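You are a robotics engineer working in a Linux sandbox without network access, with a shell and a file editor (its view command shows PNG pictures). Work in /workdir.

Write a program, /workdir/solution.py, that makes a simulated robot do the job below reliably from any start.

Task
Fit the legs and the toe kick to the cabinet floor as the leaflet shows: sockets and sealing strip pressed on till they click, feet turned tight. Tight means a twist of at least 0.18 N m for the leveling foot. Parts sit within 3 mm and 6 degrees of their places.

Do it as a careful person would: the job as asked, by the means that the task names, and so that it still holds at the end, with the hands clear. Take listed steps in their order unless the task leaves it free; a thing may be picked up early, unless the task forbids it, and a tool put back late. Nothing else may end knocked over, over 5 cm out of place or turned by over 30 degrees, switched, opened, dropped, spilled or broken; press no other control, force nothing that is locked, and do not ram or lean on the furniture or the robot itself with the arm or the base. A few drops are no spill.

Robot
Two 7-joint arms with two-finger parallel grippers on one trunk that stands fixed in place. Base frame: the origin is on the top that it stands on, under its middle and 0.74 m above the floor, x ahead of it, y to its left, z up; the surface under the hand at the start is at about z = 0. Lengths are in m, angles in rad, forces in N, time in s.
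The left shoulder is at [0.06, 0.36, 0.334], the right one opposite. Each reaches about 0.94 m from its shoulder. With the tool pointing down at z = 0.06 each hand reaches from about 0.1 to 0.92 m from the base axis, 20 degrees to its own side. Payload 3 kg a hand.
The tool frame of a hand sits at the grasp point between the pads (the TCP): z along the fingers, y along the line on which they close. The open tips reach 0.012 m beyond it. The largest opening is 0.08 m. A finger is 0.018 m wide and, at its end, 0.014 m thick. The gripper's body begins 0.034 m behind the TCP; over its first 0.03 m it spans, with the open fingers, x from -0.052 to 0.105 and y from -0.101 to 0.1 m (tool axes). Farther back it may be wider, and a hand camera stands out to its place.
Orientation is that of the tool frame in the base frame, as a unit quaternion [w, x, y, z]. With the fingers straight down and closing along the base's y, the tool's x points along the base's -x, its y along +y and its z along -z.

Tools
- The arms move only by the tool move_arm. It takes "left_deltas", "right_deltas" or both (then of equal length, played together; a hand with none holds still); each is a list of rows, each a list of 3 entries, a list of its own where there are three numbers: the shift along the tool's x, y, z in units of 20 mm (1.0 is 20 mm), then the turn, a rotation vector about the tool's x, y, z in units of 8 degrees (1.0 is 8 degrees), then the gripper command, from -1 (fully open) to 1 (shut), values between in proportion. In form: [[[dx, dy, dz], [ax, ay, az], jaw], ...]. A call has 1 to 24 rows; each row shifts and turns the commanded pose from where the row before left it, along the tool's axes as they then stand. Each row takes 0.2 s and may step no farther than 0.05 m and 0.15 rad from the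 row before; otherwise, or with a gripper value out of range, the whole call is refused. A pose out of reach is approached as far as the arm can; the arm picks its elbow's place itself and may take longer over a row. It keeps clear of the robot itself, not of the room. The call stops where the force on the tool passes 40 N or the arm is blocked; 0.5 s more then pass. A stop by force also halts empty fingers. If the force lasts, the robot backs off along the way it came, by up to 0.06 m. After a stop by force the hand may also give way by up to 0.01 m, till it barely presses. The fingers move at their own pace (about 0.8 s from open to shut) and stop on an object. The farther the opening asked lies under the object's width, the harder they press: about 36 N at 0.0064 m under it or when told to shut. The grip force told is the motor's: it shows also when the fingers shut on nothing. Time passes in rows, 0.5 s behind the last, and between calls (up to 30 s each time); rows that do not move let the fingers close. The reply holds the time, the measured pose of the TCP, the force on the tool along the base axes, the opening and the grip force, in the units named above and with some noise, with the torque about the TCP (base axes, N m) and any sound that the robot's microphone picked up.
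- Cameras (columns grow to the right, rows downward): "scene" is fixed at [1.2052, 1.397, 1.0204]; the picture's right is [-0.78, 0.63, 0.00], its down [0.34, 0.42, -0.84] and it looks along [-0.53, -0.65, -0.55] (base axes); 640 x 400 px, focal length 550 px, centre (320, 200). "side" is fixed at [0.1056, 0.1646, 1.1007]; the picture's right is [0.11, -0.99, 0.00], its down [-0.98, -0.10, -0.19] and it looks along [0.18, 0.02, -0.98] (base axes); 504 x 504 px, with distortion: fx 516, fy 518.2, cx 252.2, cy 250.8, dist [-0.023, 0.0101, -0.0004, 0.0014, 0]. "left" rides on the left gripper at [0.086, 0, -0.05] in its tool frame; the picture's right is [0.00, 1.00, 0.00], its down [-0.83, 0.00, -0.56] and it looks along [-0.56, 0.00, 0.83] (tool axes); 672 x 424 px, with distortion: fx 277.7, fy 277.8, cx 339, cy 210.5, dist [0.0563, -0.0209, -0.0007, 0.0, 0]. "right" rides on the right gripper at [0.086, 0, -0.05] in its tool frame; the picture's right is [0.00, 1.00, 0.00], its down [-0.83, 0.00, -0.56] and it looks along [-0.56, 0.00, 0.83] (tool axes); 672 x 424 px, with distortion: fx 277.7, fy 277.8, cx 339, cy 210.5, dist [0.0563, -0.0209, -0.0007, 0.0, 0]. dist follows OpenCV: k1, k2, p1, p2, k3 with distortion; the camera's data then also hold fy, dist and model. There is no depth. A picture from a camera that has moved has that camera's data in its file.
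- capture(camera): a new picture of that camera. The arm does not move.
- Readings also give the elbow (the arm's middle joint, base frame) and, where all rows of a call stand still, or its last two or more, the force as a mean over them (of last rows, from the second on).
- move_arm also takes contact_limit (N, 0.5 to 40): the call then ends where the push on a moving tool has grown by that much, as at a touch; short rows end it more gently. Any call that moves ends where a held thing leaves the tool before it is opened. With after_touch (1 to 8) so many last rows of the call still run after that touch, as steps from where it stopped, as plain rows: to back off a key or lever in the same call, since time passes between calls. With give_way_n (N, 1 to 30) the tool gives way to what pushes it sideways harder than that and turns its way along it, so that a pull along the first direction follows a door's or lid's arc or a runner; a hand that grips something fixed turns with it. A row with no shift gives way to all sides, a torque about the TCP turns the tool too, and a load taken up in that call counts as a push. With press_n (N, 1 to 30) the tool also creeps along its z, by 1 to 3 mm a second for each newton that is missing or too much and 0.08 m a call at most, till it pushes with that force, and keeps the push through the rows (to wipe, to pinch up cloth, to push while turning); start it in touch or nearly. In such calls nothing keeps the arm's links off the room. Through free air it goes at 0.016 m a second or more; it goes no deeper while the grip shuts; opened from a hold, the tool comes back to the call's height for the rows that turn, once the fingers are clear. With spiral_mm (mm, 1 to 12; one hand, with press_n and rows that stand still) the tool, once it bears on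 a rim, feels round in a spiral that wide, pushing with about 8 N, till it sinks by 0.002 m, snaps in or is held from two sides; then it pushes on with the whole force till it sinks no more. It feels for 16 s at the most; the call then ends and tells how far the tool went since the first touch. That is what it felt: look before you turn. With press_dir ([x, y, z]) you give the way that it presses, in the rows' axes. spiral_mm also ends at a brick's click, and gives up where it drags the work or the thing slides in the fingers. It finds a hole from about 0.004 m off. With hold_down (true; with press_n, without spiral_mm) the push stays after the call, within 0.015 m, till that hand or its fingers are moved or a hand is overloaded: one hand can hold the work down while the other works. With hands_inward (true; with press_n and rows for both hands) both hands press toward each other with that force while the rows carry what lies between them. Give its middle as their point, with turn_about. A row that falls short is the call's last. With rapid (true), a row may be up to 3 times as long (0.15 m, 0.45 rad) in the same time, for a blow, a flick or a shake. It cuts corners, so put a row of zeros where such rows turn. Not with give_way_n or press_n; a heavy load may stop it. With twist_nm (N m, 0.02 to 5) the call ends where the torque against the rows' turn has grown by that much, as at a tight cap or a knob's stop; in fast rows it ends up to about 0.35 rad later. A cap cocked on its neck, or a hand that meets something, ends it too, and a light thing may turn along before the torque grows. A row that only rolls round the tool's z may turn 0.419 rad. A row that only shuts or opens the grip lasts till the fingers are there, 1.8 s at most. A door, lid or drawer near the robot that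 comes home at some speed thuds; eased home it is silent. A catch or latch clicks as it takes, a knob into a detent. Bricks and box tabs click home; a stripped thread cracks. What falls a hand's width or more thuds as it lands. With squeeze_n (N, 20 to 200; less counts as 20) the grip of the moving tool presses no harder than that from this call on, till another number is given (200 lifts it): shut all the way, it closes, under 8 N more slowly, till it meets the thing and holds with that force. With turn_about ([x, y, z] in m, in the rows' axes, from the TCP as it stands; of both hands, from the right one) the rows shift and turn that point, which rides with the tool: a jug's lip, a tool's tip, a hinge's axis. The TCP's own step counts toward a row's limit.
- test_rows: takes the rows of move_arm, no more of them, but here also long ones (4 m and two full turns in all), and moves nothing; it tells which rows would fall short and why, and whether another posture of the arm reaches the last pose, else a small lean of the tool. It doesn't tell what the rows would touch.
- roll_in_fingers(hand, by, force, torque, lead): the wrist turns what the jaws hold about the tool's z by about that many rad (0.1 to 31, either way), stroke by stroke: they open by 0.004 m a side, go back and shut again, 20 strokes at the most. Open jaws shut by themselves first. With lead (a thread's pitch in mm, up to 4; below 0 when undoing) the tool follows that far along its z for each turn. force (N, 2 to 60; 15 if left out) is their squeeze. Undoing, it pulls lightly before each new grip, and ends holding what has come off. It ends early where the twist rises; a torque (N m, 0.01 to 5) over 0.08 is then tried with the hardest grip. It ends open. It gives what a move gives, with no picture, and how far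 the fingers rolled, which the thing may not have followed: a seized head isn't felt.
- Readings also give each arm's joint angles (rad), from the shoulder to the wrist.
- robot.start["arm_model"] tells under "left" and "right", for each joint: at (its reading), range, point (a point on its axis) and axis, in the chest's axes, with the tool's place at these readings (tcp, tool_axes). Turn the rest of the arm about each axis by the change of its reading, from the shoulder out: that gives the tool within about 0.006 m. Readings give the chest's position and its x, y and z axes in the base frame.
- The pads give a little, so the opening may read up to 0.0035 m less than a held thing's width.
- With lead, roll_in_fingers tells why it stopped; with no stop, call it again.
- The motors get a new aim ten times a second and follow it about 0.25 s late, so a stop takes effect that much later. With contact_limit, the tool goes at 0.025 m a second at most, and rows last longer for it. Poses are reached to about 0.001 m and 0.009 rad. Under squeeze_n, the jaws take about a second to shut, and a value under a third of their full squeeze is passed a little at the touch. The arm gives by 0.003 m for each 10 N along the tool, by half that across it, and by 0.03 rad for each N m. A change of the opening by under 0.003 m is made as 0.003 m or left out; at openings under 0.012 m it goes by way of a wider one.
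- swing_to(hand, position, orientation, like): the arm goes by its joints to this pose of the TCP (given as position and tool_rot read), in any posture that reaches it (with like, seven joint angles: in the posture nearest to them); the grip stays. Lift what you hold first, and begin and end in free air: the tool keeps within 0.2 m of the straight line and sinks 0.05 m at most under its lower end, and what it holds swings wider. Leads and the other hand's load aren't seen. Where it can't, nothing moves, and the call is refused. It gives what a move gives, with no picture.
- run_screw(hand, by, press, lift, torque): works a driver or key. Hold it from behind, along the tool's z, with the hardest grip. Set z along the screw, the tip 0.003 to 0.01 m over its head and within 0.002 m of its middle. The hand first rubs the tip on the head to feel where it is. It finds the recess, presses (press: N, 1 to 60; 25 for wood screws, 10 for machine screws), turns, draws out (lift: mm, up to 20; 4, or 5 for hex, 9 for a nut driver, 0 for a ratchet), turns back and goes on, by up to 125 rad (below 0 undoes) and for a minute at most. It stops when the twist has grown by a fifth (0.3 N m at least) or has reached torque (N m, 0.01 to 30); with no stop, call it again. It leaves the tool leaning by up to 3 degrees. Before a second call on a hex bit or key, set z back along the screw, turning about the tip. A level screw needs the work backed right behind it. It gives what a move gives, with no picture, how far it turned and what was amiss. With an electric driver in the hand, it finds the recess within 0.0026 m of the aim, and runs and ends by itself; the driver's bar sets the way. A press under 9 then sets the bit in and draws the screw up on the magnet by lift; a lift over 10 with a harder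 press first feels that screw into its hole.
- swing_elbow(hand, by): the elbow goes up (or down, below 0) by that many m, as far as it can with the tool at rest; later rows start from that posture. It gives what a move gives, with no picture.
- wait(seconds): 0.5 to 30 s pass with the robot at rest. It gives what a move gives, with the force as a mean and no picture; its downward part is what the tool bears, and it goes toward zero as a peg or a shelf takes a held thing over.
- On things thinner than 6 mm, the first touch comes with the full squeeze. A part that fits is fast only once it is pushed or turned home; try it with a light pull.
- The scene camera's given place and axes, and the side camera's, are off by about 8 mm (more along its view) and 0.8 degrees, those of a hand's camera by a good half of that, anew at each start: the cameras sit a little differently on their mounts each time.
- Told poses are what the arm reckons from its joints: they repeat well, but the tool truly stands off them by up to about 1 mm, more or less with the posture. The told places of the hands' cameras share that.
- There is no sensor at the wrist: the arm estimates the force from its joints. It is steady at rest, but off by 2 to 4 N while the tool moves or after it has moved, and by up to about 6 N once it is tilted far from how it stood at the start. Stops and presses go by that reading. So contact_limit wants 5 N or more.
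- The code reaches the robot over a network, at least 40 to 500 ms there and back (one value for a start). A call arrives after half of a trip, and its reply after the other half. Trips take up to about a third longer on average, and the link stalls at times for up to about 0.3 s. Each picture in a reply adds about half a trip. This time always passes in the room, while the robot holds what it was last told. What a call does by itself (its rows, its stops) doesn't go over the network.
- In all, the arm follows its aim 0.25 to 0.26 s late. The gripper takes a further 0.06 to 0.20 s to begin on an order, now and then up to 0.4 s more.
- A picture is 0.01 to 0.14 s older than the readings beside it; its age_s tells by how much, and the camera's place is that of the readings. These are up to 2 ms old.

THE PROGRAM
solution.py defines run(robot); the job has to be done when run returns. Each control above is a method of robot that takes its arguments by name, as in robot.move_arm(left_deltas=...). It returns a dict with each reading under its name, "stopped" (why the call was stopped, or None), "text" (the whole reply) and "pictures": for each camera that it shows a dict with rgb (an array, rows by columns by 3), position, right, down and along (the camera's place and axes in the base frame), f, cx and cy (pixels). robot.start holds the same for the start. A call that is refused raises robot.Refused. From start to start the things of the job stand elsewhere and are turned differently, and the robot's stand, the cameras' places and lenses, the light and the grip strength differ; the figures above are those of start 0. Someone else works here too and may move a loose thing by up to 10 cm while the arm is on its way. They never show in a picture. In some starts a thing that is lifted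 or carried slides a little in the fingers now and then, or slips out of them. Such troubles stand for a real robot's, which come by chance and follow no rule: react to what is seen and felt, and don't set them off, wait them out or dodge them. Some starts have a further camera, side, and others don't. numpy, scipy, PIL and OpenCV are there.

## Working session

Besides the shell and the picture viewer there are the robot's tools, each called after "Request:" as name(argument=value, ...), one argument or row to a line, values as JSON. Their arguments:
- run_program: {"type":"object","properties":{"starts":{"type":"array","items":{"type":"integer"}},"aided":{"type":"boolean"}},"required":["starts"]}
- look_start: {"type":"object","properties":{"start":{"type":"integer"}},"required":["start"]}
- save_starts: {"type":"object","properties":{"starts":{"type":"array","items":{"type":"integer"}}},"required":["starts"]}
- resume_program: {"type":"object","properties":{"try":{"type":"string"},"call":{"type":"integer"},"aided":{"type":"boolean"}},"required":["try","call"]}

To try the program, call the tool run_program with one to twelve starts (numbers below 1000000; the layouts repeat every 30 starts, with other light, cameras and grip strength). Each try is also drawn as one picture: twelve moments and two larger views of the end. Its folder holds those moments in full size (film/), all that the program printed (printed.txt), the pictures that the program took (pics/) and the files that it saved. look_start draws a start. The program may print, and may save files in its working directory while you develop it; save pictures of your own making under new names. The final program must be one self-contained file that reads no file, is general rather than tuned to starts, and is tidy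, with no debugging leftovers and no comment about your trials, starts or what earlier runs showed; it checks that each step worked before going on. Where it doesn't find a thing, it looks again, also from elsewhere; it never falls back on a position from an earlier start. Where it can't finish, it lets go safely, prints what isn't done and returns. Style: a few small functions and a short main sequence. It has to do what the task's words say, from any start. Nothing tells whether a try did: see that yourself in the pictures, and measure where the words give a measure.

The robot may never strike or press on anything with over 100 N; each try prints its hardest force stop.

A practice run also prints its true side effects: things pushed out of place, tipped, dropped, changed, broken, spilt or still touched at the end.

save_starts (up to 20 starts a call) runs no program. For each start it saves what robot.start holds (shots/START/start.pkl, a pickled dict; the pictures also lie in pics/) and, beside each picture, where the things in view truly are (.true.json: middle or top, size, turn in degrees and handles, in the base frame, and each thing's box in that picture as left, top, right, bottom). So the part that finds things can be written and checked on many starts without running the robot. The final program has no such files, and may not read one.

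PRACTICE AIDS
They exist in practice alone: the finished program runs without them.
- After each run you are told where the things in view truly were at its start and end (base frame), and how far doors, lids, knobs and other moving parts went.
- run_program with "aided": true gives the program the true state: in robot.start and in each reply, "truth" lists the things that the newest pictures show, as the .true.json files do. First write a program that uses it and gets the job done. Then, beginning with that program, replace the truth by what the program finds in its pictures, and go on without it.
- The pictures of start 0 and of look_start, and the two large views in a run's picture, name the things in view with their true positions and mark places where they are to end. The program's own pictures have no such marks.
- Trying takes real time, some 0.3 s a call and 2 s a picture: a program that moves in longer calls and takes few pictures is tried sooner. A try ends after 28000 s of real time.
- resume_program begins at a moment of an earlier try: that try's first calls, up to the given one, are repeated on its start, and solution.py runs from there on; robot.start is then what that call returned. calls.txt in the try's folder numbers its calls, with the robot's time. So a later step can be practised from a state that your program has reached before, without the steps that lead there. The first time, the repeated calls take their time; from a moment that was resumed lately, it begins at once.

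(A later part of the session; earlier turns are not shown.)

```bash
cd /workdir/dev; wc -l p/*.py; cat build.py; cat p/1geo.py
```

```text
  191 p/1geo.py
  140 p/2see.py
  170 p/3arm.py
  440 p/4job.py
   52 p/5run.py
   82 p/9dbg.py
 1075 total
import sys,glob,pickle,re
# build.py [last] [run_dir step]
src=''.join(open(f).read() for f in sorted(glob.glob('/workdir/dev/p/[1-8]*.py')))
last=sys.argv[1] if len(sys.argv)>1 else 'None'
if last=='final': open('/workdir/solution.py','w').write(src.rstrip()+'\n'); sys.exit()
res=None
if len(sys.argv)>2:
    k=int(sys.argv[3]); res=(k,pickle.load(open(f'/workdir/runs/{sys.argv[2]}/state{k:02d}.pkl','rb'))); print('resume call',res[1]['calls'])
open('/workdir/solution.py','w').write(src+f'\nRESUME={res!r}\nLAST={last}\n'+open('/workdir/dev/p/9dbg.py').read())
"""Fits the legs and the toe kick to the cabinet floor. Shapes are given in mm, all else in m and degrees."""
import contextlib
import functools
import itertools
import math

import cv2
import numpy as np
from scipy.spatial.transform import Rotation

UP = np.array([0.0, 0.0, 1.0])


class Trouble(Exception):
    """A step did not go as it should."""


# ---- Poses and shapes ----

def spin(vector):
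    return cv2.Rodrigues(np.asarray(vector, float))[0]


def turn_of(matrix):
    return Rotation.from_matrix(matrix).as_rotvec()


def heading(degrees):
    return np.array([math.cos(math.radians(degrees)), math.sin(math.radians(degrees)), 0.0])


class Pose:
    def __init__(self, place, axes=np.eye(3)):
        self.place, self.axes = np.array(place, float), axes
        self.z, self.yaw = self.place[2], math.degrees(math.atan2(-axes[0, 1], axes[1, 1]))
        self.tilt = math.degrees(math.atan2(math.hypot(*axes[:2, 2]), axes[2, 2]))

    def __call__(self, points):
        return self.place + np.asarray(points) @ self.axes.T

    def __matmul__(self, inner):
        return Pose(self(inner.place), self.axes @ inner.axes)

    def __add__(self, shift):
        return Pose(self.place + shift, self.axes)

    def at(self, z):
        return self + UP * (z - self.z)

    def inverse(self):
        return Pose(-self.place @ self.axes, self.axes.T)

    def nudged(self, change):
        return self @ Pose(change[:3], spin(change[3:6]))

    def away(self, other):
        return np.linalg.norm(self.place - other.place)


def upright(place=(0, 0, 0), yaw=0.0, lean=0.0):
    return Pose(place, spin(UP * math.radians(yaw)) @ spin([0, math.radians(lean), 0]))


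def facing(place, yaw, lean=0.0):
    """A tool pose with the fingers down; the wrist leans toward yaw, away from the hand's camera."""
    return upright(place, yaw, lean + 180)


class Block:
    """A box between the given bounds, which may lean toward x."""

    def __init__(self, xs, ys, zs, lean=0):
        bounds = np.array([xs, ys, zs]) / 1000
        self.axes = upright(lean=lean).axes
        self.middle, self.half = self.axes @ bounds.mean(1), np.ptp(bounds, axis=1) / 2

    def distance(self, points):
        return (abs((points - self.middle) @ self.axes) - self.half).max(-1)

    def edges(self, eye):
        """Rows of a point on an edge, the edge's direction and a point on its inner side."""
        rows = []
        for axis, first, second in itertools.product(range(3), (-1, 1), (-1, 1)):
            count = min(math.ceil(self.half[axis] / 0.001), 5 + int(self.half[axis] / 0.003))
            rows += [(np.roll([(2 * i + 1) / count - 1, first, second], axis) * self.half, axis) for i in range(count)]
        return np.array([[*self.middle + self.axes @ out, *self.axes[:, axis], *self.middle] for out, axis in rows])


class Drum:
    """An upright cylinder."""

    def __init__(self, width, zs, x=0, y=0):
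        self.middle, self.radius, self.half = np.array([x, y, np.mean(zs)]) / 1000, width / 2000, np.ptp(zs) / 2000

    def distance(self, points):
        way = points - self.middle
        return np.maximum(np.hypot(way[..., 0], way[..., 1]) - self.radius, abs(way[..., 2]) - self.half)

    def edges(self, eye):
        way = eye - self.middle
        bearing = math.degrees(math.atan2(way[1], way[0]))
        spread = math.degrees(math.acos(self.radius / max(self.radius, np.hypot(*way[:2]))))
        rows = [(heading(angle), z, heading(angle + 90)) for angle in range(0, 360, 10) for z in {-self.half, self.half}]
        rows += [(heading(bearing + side), z, UP) for side in (-spread, spread) for z in np.arange(0.001 - self.half, self.half, 0.003)]
        return np.array([[*self.middle + out * self.radius + UP * z, *along, *self.middle] for out, z, along in rows])


class Part:
    """A shape with what it takes to see and to hold it.

    tint: the mix of red, green and blue in which it stands out; mouth: the dark opening in its top; rest: its height
    as it is laid out; sunk: how much of it may be hidden as it stands; likes: the turns that leave it the same;
    yaws: the turns to search; grips: the tool's pose on it, the width held and the opening to come with."""

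    def __init__(self, name, solids, tint=(-1, 0, 0), mouth=None, rest=0.0, sunk=-1.0, likes=(0,), yaws=(0,), grips=()):
        self.name, self.solids, self.tint, self.mouth, self.rest = name, solids, np.float32(tint), mouth, rest
        self.sunk, self.likes, self.yaws, self.grips = sunk, likes, yaws, grips
        self.points = np.vstack([[*solid.edges(UP)[:, :3], solid.middle] for solid in solids])

    def distance(self, points):
        return np.min([solid.distance(points) for solid in self.solids], 0)

    def outline(self, eye):
        """Rows of point and direction of the edges that stand out, seen from the eye, with the part on their left."""
        rows = np.vstack([solid.edges(eye) for solid in self.solids])
        sight = (eye - rows[:, :3]) / np.linalg.norm(eye - rows[:, :3], axis=1, keepdims=True)
        steps = np.outer((-1, 1), np.geomspace(0.0005, 0.2, 40)).reshape(-1, 1, 1)
        rows = rows[self.distance(rows[:, :3] + steps * sight).min(0) > -0.00005]
        if self.mouth and eye[2] > self.mouth.middle[2]:
            rim = self.mouth.edges(eye)
            rim[:, 6:] += (rim[:, :3] - rim[:, 6:]) * 2 * (self.tint.sum() > 0)
            rows = np.vstack([rows, rim])
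        left = (np.cross(rows[:, 3:6], rows[:, 6:] - rows[:, :3]) * (eye - rows[:, :3])).sum(1, keepdims=True)
        return np.c_[rows[:, :3], rows[:, 3:6] * np.sign(left)]


class Thing:
    def __init__(self, part, pose, fitted=False, fallen=False):
        self.part, self.pose, self.fitted, self.fallen = part, pose, fitted, fallen
        self.nudges = itertools.cycle([0, 0, *(heading(angle) * 0.001 for angle in (180, 0, 270, 90))])

    def distance(self, points):
        return self.part.distance(self.pose.inverse()(points))

    def gap(self, other):
        return min(one.distance(two.pose(two.part.points)).min() for one, two in ((self, other), (other, self)))

    def room(self, others=()):
        """How near it comes to the table and to other things."""
        return min([self.pose(self.part.points)[:, 2].min(), *map(self.gap, others)])


@functools.cache
def hand(opening, body=True):
    fingers = [Block((-half, half), side * (opening * 500 + np.array(ys)), zs)
               for side in (-1, 1) for half, ys, zs in ((9, (0, 14), (-12, 12)), (11, (3, 26), (-34, -8)))]
    palm = [Block((-20, 20), (-102, 102), (-110, -34)), Block((-52, 105), (-16, 16), (-82, -46)), Block((-50, 50), (-50, 50), (-250, -110))]
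    return Part("hand", fingers + palm * body)


ROUND = np.arange(0, 360, 7.5)
LEANS = (0, 15, 30)
LIES = [upright(lean=lean) @ upright(yaw=90) for lean in (0, 35, 60, 95, 140, 180, -95)]
FRONT_LEGS = [upright((0.08, -0.1, 0)), upright((0.08, 0.1, 0))]
LEGS = [FRONT_LEGS[0], upright((-0.08, -0.1, 0)), FRONT_LEGS[1], upright((-0.08, 0.1, 0))]
KICK_PLACE = upright((0.123, 0, 0), 90)
HOLE = Part("hole", [Drum(15, (0, 0))])
HOLES = Part("cabinet floor", [Drum(15, (0, 0), *leg.place[:2] * 1000) for leg in LEGS], rest=0.018, yaws=range(-90, 90, 2))
BOARD = Part("board", [Block((-124, 146), (-153, 153), (-18, 0)), Block((-15, 35), (-180, 180), (-18, 6))])
RACK = Part("rack", [Block((-36, 36), (-36, 36), (0, 15))])
LEAFLET = Part("leaflet", [Block((0, 3), (-210, 210), (6, 303), lean=30)], (0, 0, 1), yaws=np.arange(-30, 30, 1.5))
STAND = Part("leaflet", [Block((-2, 150), (-212, 212), (0, 306), lean=30)])
SOCKET = Part("socket", [Drum(48, (0, 5)), Drum(38, (5, 26.6)), Drum(14, (-12, 0))], mouth=Drum(28.6, (25, 25)), rest=0.015, sunk=-0.0001, likes=ROUND,
              grips=[(facing((0, 0, 0.022), 0, lean), 0.038, 0.054) for lean in LEANS])
TUBE = Part("tube", [Drum(27.4, (0, 75))], (-1.5, 0, 1), Drum(22, (74.4, 74.4)), sunk=0.045, likes=ROUND,
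            grips=[(facing((0, 0, 0.06), 0, lean), 0.028, 0.046) for lean in LEANS])
CLIP = Part("clip", [Drum(36.3, (0, 16)), Block((17, 34.3), (-2.5, 2.5), (0, 16)), Block((34.3, 37.5), (-8, 8), (0, 17))], (0, 0, 1),
            Drum(28.4, (16, 16)), yaws=range(0, 360, 10),
            grips=[(facing((x, 0, 0.019), yaw, lean), width, width + 0.011) for lean in LEANS for x, width, yaws in
                   ((0.0098, 0.056, (-90, 90)), (0, 0.037, (0, 25, -25, 50, -50, 130, -130))) for yaw in yaws])
FOOT = Part("foot", [Drum(53.3, (25, 37)), Drum(20, (0, 25))], (-1.5, 0, 1), rest=0.003, sunk=0.0249, likes=ROUND,
            grips=[(facing((0, 0, 0.035), 0, lean), 0.054, 0.064) for lean in (12, 0, 24)])
KICK = Part("toe kick", [Block((-152.5, 152.5), (-6, 6), (0, 47)), *(Block((65 * side, 152.5 * side), (-6, 6), (47, 92)) for side in (-1, 1))],
            (-1.5, 0, 1), yaws=np.arange(-90, 90, 1.5), grips=[(facing((-0.073, 0, 0.088), 0), 0.012, 0.04)])
GRILLE = Part("grille", [Block((-65, 65), (-6, 6), (6, 51)), *(Block((-70, 70), (6.5 * side, 8.7 * side), (0, 41)) for side in (-1, 1))],
              (-1.5, 0, 2), likes=(0, 180), yaws=range(-90, 90, 3),
              grips=[(facing((x, 0, 0.044), yaw), 0.017, 0.04 + abs(yaw) / 2000) for yaw in (0, -20, 20, -40, 40) for x in (0, -0.025, 0.025)])
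STRIP = Part("sealing strip", [Block((-155, 155), (-8.7, 8.7), (0, 11))], (-2, 0, 2), rest=0.012, likes=(0, 180), yaws=np.arange(-90, 90, 1.5),
             grips=[(facing((0, 0, 0.013), 0), 0.017, 0.04)])
```

```bash
cd /workdir/dev; cat p/2see.py
```

```text
# ---- Seeing ----

def sample(layer, pixels):
    return cv2.remap(layer, pixels.astype(np.float32), None, cv2.INTER_CUBIC, borderMode=cv2.BORDER_REPLICATE).clip(0)


class Picture:
    """A hand camera's picture. Its hues, in which grey parts stand out from wood even in the shade, serve to find fallen things."""

    def __init__(self, shot, tool, mount, covers, held, hues):
        self.tool, self.eye, self.covers, self.held = tool, tool @ mount, covers, held
        self.lens = np.array([shot["f"], shot.get("fy", shot["f"])]), np.array([shot["cx"], shot["cy"]]), shot.get("dist", np.zeros(5))
        self.rgb = cv2.GaussianBlur(shot["rgb"].astype(np.float32), (0, 0), 0.7)
        self.hues = 120 * ((self.rgb + 6) / (self.rgb.mean(2, keepdims=True) + 6)) ** 2
        self.layers = [self.hues, self.rgb] if hues else [self.rgb]

    def pixels(self, points):
        focal, centre, (k1, k2, p1, p2, _) = self.lens
        seen = self.eye.inverse()(points)
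        x, y = np.clip(seen[..., :2] / np.maximum(seen[..., 2:], 1e-3), -1.5, 1.5).T
        square = x * x + y * y
        bend = 1 + k1 * square + k2 * square ** 2 + 2 * p1 * y + 2 * p2 * x
        return np.array([x * bend + p2 * square, y * bend + p1 * square]).T * focal + centre

    def holds(self, pixels):
        return (abs(pixels / self.rgb.shape[1::-1] - 0.5) < 0.49).all(-1)

    def outline(self, part, pose):
        """The part's outline as far as it is in the picture and not hidden."""
        edges = part.outline(pose.inverse()(self.eye.place))
        points = pose(edges[:, :3])
        sight = np.linspace(self.eye.place, points, 90)
        shown = self.holds(self.pixels(points)) & ((edges[:, 2] > part.sunk) | (part is self.held or pose.tilt > 15))
        for cover in self.covers:
            shown &= (cover.distance(sight).min(0) > 0.0015) | (cover.part.name == part.name)
        return edges[shown]

    def crossings(self, part, edges, pose, reach):
        """Where the picture's edges cross the part's, the normals there and how distinct they are (0 to 1)."""
        pixels = self.pixels(pose(edges[:, :3]))
        along = self.pixels(pose(edges[:, :3] + 1e-4 * edges[:, 3:])) - pixels
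        inward = along[:, ::-1] * [1, -1] / (np.linalg.norm(along, axis=1, keepdims=True) + 1e-12)
        steps = np.arange(-reach - 1, reach + 1.1, 0.5)
        colours = np.array([sample(layer, pixels[:, None] + steps[:, None] * inward[:, None]) for layer in self.layers])
        change = (colours[:, :, 2:] - colours[:, :, :-2]) / (colours.mean((2, 3), keepdims=True) + 20)
        rise = (change @ part.tint).max(0)
        if part is self.held:
            rise = np.maximum(rise, 0.4 * np.linalg.norm(change[-1], axis=2))
        before, peak, after = rise[:, :-2], rise[:, 1:-1], rise[:, 2:]
        merit = np.where((peak >= before) & (peak >= after), peak, 0) * np.exp(-0.5 * (steps[2:-2] / reach) ** 2)
        best = np.arange(len(edges)), merit.argmax(1)
        offset = steps[2:-2][best[1]] + 0.25 * (before - after)[best] / np.minimum((before + after - 2 * peak)[best], -1e-6)
        return pixels + np.clip(offset, -reach, reach)[:, None] * inward, inward, np.clip(merit[best] / 0.06, 0, 1)

    def slopes(self, part, ground):
        """How the part's tint rises along x and y on a level grid of points."""
        pixels = self.pixels(ground)
        view = cv2.GaussianBlur(sample(self.layers[0], pixels), (0, 0), 0.6)
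        slope = np.dstack([cv2.Sobel(view @ part.tint, -1, *way) / 8 / (view.mean(2) + 20) for way in ((0, 1), (1, 0))])
        return self.holds(pixels)[..., None] * slope / np.hypot(np.linalg.norm(slope, axis=2, keepdims=True), 0.05)


def peaks(scores):
    """The cells that beat all round them, the best first."""
    return sorted(np.argwhere((scores == cv2.dilate(scores, np.ones((9, 9)))) & (scores > 0)), key=lambda peak: -scores[tuple(peak)])


def search(part, pictures, middle, reach, lie, yaws):
    """The likeliest poses, within reach of a point, of a part that lies in a given way and is turned by one of the yaws."""
    up = lie.axes[2]
    edges = part.outline(up * 1000)
    edges = edges[(abs(edges[:, 3:] @ up) < 0.99) & (part.distance(edges[:, :3] + up * 0.001) > 0.0002)]
    points, inwards = lie(edges[:, :3]), np.cross(UP, edges[:, 3:] @ lie.axes.T)
    size = np.linalg.norm(points[:, :2], axis=1).max()
    grain, levels = max(0.002, size / 60), np.round(points[:, 2] / 0.004) * 0.004
    rim, half = math.ceil(size / grain) + 1, math.ceil(reach / grain)
    ticks = np.arange(-half - rim, half + rim + 1) * grain
    ground = np.dstack(np.meshgrid(ticks, ticks, [0.0], indexing="ij")) + middle
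    slopes = {z: sum(picture.slopes(part, ground + UP * z) for picture in pictures) for z in set(levels)}
    scores = np.zeros((len(yaws), 2 * half + 1, 2 * half + 1), np.float32)
    for score, turn in zip(scores, (upright(yaw=yaw) for yaw in yaws)):
        for point, inward, z in zip(turn(points), np.float32(turn(inwards)), levels):
            i, j = np.round(point[:2] / grain).astype(int) + rim
            score += slopes[z][i:i + 2 * half + 1, j:j + 2 * half + 1] @ inward[:2]
    return [upright(ground[i + rim, j + rim], yaws[scores[:, i, j].argmax()]) @ lie for i, j in peaks(scores.max(0))[:10]]


def settle(part, views, count, reaches=(6, 4, 2.5, 1.5)):
    """So many numbers with which the part's outline fits all views(numbers), pairs of picture and pose,
    and the share of the outline that is then seen in its place."""
    numbers = np.zeros(count)
    for reach in reaches:
        outlines = [picture.outline(part, pose) for picture, pose in views(numbers)]
        if sum(map(len, outlines)) < 12:
            return numbers, 0.0
        found = [picture.crossings(part, edges, pose, reach) for (picture, pose), edges in zip(views(numbers), outlines) if len(edges)]
        pixels, inward, weight = map(np.concatenate, zip(*found))

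        def misses(numbers):
            drawn = np.vstack([picture.pixels(pose(edges[:, :3])) for (picture, pose), edges in zip(views(numbers), outlines)])
            return ((drawn - pixels) * inward).sum(1)
        for _ in range(3):
            miss = misses(numbers)
            rates = np.array([misses(numbers + step) - miss for step in np.eye(count) * 1e-6]).T / 1e-6
            trust = weight / (1 + (4 * miss / reach) ** 2)
            numbers -= np.linalg.solve(rates.T * trust @ rates + 100 * np.eye(count), rates.T * trust @ miss)
    return numbers, np.mean(weight * (abs(misses(numbers)) < 1))


def fit(part, pictures, pose, free=(0, 1), frame=None, **options):
    """The pose that fits the pictures best, changed along and about the free axes of its own or another frame, and how well (0 to 1)."""
    ways, frame = np.eye(6)[[*free, *[5] * (len(part.yaws) > 1)]], frame or pose
    inner = frame.inverse() @ pose
    change, share = settle(part, lambda change: [(picture, frame.nudged(change @ ways) @ inner) for picture in pictures], len(ways), **options)
    return frame.nudged(change @ ways) @ inner, share


def sightings(part, pictures, middle, reach, free=(0, 1), least=0.55):
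    """Poses of the part near a point, the surest first."""
    found = [fit(part, pictures, pose, free) for picture in pictures for pose in search(part, [picture], middle, reach, upright(), part.yaws)]
    return [pose for pose, share in sorted(found, key=lambda pair: -pair[1]) if share > least]


def strays(pictures, known):
    """Places over the table where all pictures show something grey that is not known, the likeliest first."""
    ground = np.dstack(np.meshgrid(np.arange(0.05, 0.7, 0.004), np.arange(-0.3, 0.67, 0.004), [0.021]))
    views = [(picture, picture.pixels(ground)) for picture in pictures]
    greys = np.sort([np.where(picture.holds(pixels), sample(picture.hues, pixels) @ (-1, 0, 1), np.inf) for picture, pixels in views], axis=0)
    counts = np.isfinite(greys[1]) & (np.min([thing.distance(ground) for thing in known], 0) > 0.002)
    grey = np.where(counts, greys[0] - np.median(greys[0, counts]), 0).clip(0)
    return [ground[i, j] for i, j in peaks(cv2.GaussianBlur(grey ** 2, (0, 0), 2.5))]


def lying(part, pictures, point, known):
    """The pose of a part that has fallen near a point among known things, and how well it fits."""
    found = [fit(part, pictures, pose, range(5)) for lie in LIES for top in (0, 0.017)
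             for pose in search(part, pictures, point * (1, 1, 0) + UP * (top - lie(part.points)[:, 2].min()), 0.04, lie, ROUND)[:2]]
    return max(((pose, share) for pose, share in found if Thing(part, pose).room(known) > -0.004), key=lambda found: found[1], default=(None, 0))
```

```bash
cd /workdir/dev; cat p/3arm.py
```

```text
# ---- Moving ----

# The left arm parks far back, as the right wrist needs the room beside its shoulder.
PARKED = {"left": facing((-0.27, 0.83, 0.26), 125), "right": facing((0.3, -0.45, 0.35), 0)}


class Arm:
    """An arm with its camera; scene is the list of known things, which both arms share."""

    def __init__(self, robot, side, scene):
        self.robot, self.side, self.scene = robot, side, scene
        self.model = {key: np.array(value) for key, value in robot.start["arm_model"][side].items()}
        self.jaw, self.floor, self.held, self.grasp, self.goal = -1.0, None, None, None, None
        self.note(robot.start)
        shot = robot.start["pictures"][side]
        camera = Pose(shot["position"], Rotation.from_matrix(np.array([shot["right"], shot["down"], shot["along"]]).T).as_matrix())
        self.aim, self.mount = self.pose, self.pose.inverse() @ camera

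    def note(self, reply):
        def reading(name):
            return np.array(reply[f"{self.side}_{name}"], float)
        self.pose = Pose(reading("position"), Rotation.from_quat(np.roll(reading("tool_rot"), -1)).as_matrix())
        self.opening, self.reply = float(reading("opening")), reply

    def forward(self, joints):
        """The tool's pose at these joint angles, and how each joint moves it."""
        axes, shift, lines, points = np.eye(3), np.array(self.robot.start["chest position"]), [], []
        for axis, point, angle in zip(self.model["axis"], self.model["point"], joints - self.model["at"]):
            lines.append(axes @ axis)
            points.append(axes @ point + shift)
            axes = axes @ spin(axis * angle)
            shift = points[-1] - axes @ point
        pose = Pose(axes @ self.model["tcp"] + shift, axes @ self.model["tool_axes"].T)
        return pose, np.c_[np.cross(lines, pose.place - points), 0.2 * np.array(lines)].T

    def posture(self, pose):
        """Joint angles for a pose, elbow up, and how far they stay from their ends (below 0: out of reach)."""
        low, high = self.model["range"].T
        mirror = 1 if self.side == "right" else -1
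        bearing = math.atan2(*(pose.place - self.model["point"][0])[1::-1])
        roll = mirror * (bearing - math.radians(pose.yaw))
        easy, pull = np.array([mirror * bearing, 0.3, 0, 2.2, 0, 1, 0]), np.array([1, 0, 1, 0, 0.3, 0, 0]) / 1000
        found = []
        for wrist, last in ((0, (roll + 3.93) % (2 * math.pi) - 3.93), (1.5, 0), (-1.5, 0)):
            joints = easy + [0, 0, 0, 0, wrist, 0, last]
            for _ in range(25):
                got, rates = self.forward(joints)
                crowding = np.clip(joints, low + 0.5, high - 0.5) - joints
                miss = np.r_[pose.place - got.place, 0.2 * turn_of(pose.axes @ got.axes.T), pull * (easy - joints), 0.004 * crowding]
                step = np.linalg.lstsq(np.r_[rates, np.diag(pull), np.diag(0.004 * (crowding != 0) + 0.001)], miss, rcond=None)[0]
                joints = np.clip(joints + step / max(1, abs(step).max() / 0.4), low, high)
            room = np.minimum(joints - low, high - joints).min()
            reached = np.linalg.norm(miss[:6]) < 0.001
            found.append((miss @ miss + (not reached), joints, room if reached else -1))
        return min(found, key=lambda option: option[0])[1:]

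    def clearance(self, poses, opening, but=None):
        """How near the hand and what it holds come to the known things at these poses."""
        moving = [Thing(hand(opening), pose) for pose in poses] + [Thing(self.held.part, pose @ self.grasp) for pose in poses if self.held]
        return min(one.room(thing for thing in self.scene if thing is not but) for one in moving)

    def ended(self, reply, aim):
        self.note(reply)
        short = "out of reach" in reply["text"]
        self.aim = self.pose if reply["stopped"] or short or aim is None else aim
        if reply["stopped"] or short:
            raise Trouble(f"the {self.side} arm stopped: {reply['stopped'] or 'out of reach'}")

    def play(self, rows, aim, **options):
        self.ended(self.robot.move_arm(**{f"{self.side}_deltas": rows}, **options), aim)

    def move(self, pose, step=0.03, **options):
        """Goes to a pose along a straight line."""
        while True:
            way = self.aim.inverse() @ pose
            turn = turn_of(way.axes)
            count = max(1, math.ceil(np.linalg.norm(way.place) / step), math.ceil(np.linalg.norm(turn) / 0.13))
            rows = [[(spin(-turn * i / count) @ way.place / count / 0.02).tolist(), (turn / count / np.radians(8)).tolist(), self.jaw]
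                    for i in range(min(count, 24))]
            self.play(rows, self.aim.nudged(np.r_[way.place, turn] * len(rows) / count), **options)
            if count <= 24:
                return

    def roll(self, degrees, **options):
        """Turns the hand clockwise."""
        count = math.ceil(abs(degrees) / 20)
        aim = None if options else self.aim @ upright(yaw=degrees)
        self.play([[[0, 0, 0], [0, 0, degrees / count / 8], self.jaw]] * count, aim, **options)

    def grip(self, width):
        self.jaw = 1 - width / 0.04
        self.move(self.aim)

    def swing(self, pose, joints):
        try:
            self.ended(self.robot.swing_to(hand=self.side, position=pose.place.tolist(), like=joints.tolist(),
                                           orientation=np.roll(Rotation.from_matrix(pose.axes).as_quat(), 1).tolist()), pose)
        except self.robot.Refused:
            self.move(pose)

    def route(self, start, end):
        """Joint angles to swing through between two poses; a load is kept near the straight line."""
        first, last = (self.posture(one)[0] for one in (start, end))
        count = 1 + max(abs(last - first)[0] > 1.8, int(start.away(end) / 0.15) if self.held else 0)
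        stops = np.linspace(first, last, count + 1)
        for joints, place in zip(stops, np.linspace(start.place, end.place, count + 1)):
            for _ in range(4 if self.held else 0):
                pose, rates = self.forward(joints)
                joints += np.linalg.lstsq(rates, np.r_[place - pose.place, 0, 0, 0], rcond=0.02)[0]
        return stops

    def travel(self, pose):
        """Goes up, over all known things and down to a pose; a load is carried low."""
        for height in np.arange(0.07 if self.held else 0.16 if self.scene else 0.34, 0.35, 0.03):
            start, end = (one.at(max(one.z, height)) for one in (self.aim, pose))
            stops = self.route(start, end)
            way = [self.forward(joints)[0] for pair in itertools.pairwise(stops) for joints in np.linspace(*pair, 10)]
            if self.clearance(way, self.opening) > 0.025:
                break
        if start.z > self.aim.z:
            self.move(start)
        for joints in stops[1:-1]:
            self.swing(self.forward(joints)[0], joints)
        self.swing(end, stops[-1])
        if end.z > pose.z:
            self.move(pose)

    def park(self):
        if self.aim.away(PARKED[self.side]) > 0.01:
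            self.travel(PARKED[self.side])

    def sink(self, pose, step=0.004, lag=0.002):
        """Goes down in short steps till something holds the hand up, or a little past a pose; tells how far above that it stays."""
        while self.aim.z > pose.z - 0.005 and self.pose.z - self.aim.z < lag:
            self.move(pose.at(self.aim.z - step), step=0.004)
        return self.pose.z - pose.z

    def feel(self):
        """Feels round in a spiral till the held thing sinks into the opening that it has missed."""
        self.move(self.aim.at(self.pose.z + 0.001))
        self.note(self.robot.move_arm(**{f"{self.side}_deltas": [[[0, 0, 0], [0, 0, 0], self.jaw]] * 3},
                                      press_n=10, spiral_mm=5, press_dir=(-UP @ self.aim.axes).tolist()))
        self.aim = self.pose

    def press(self, pose):
        """Pushes down, by 30 N at the most, till it clicks near this pose."""
        clicked = False
        while not clicked and self.pose.z - self.aim.z < 0.0125 and self.pose.z > pose.z - 0.007:
            self.move(self.aim + UP * -0.002)
            clicked = "heard: snap" in self.reply["text"]
        self.move(self.aim.at(self.pose.z + 0.0005), step=0.004)
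        return clicked

    def look(self, hues=False):
        shot = self.robot.capture(camera=self.side)["pictures"][self.side]
        covers = [Thing(hand(self.opening, body=False), self.pose), *(thing for thing in self.scene if thing.part is STAND)]
        if self.held:
            covers.append(Thing(self.held.part, self.pose @ self.grasp))
        return Picture(shot, self.pose, self.mount, covers, self.held and self.held.part, hues)

    def outlook(self, point, distance, yaw, lean):
        """The pose from which to see a point from so far away, or farther where something is in the hand's way."""
        poses = (facing(point, yaw, lean) @ Pose((0.42 * far - 0.086, 0, 0.05 - 0.907 * far)) for far in itertools.count(distance, 0.03))
        return next(pose for pose in poses if self.clearance([pose], self.opening) > 0.025)

    def view(self, *outlook, hues=False):
        self.travel(self.outlook(*outlook))
        return self.look(hues)
```

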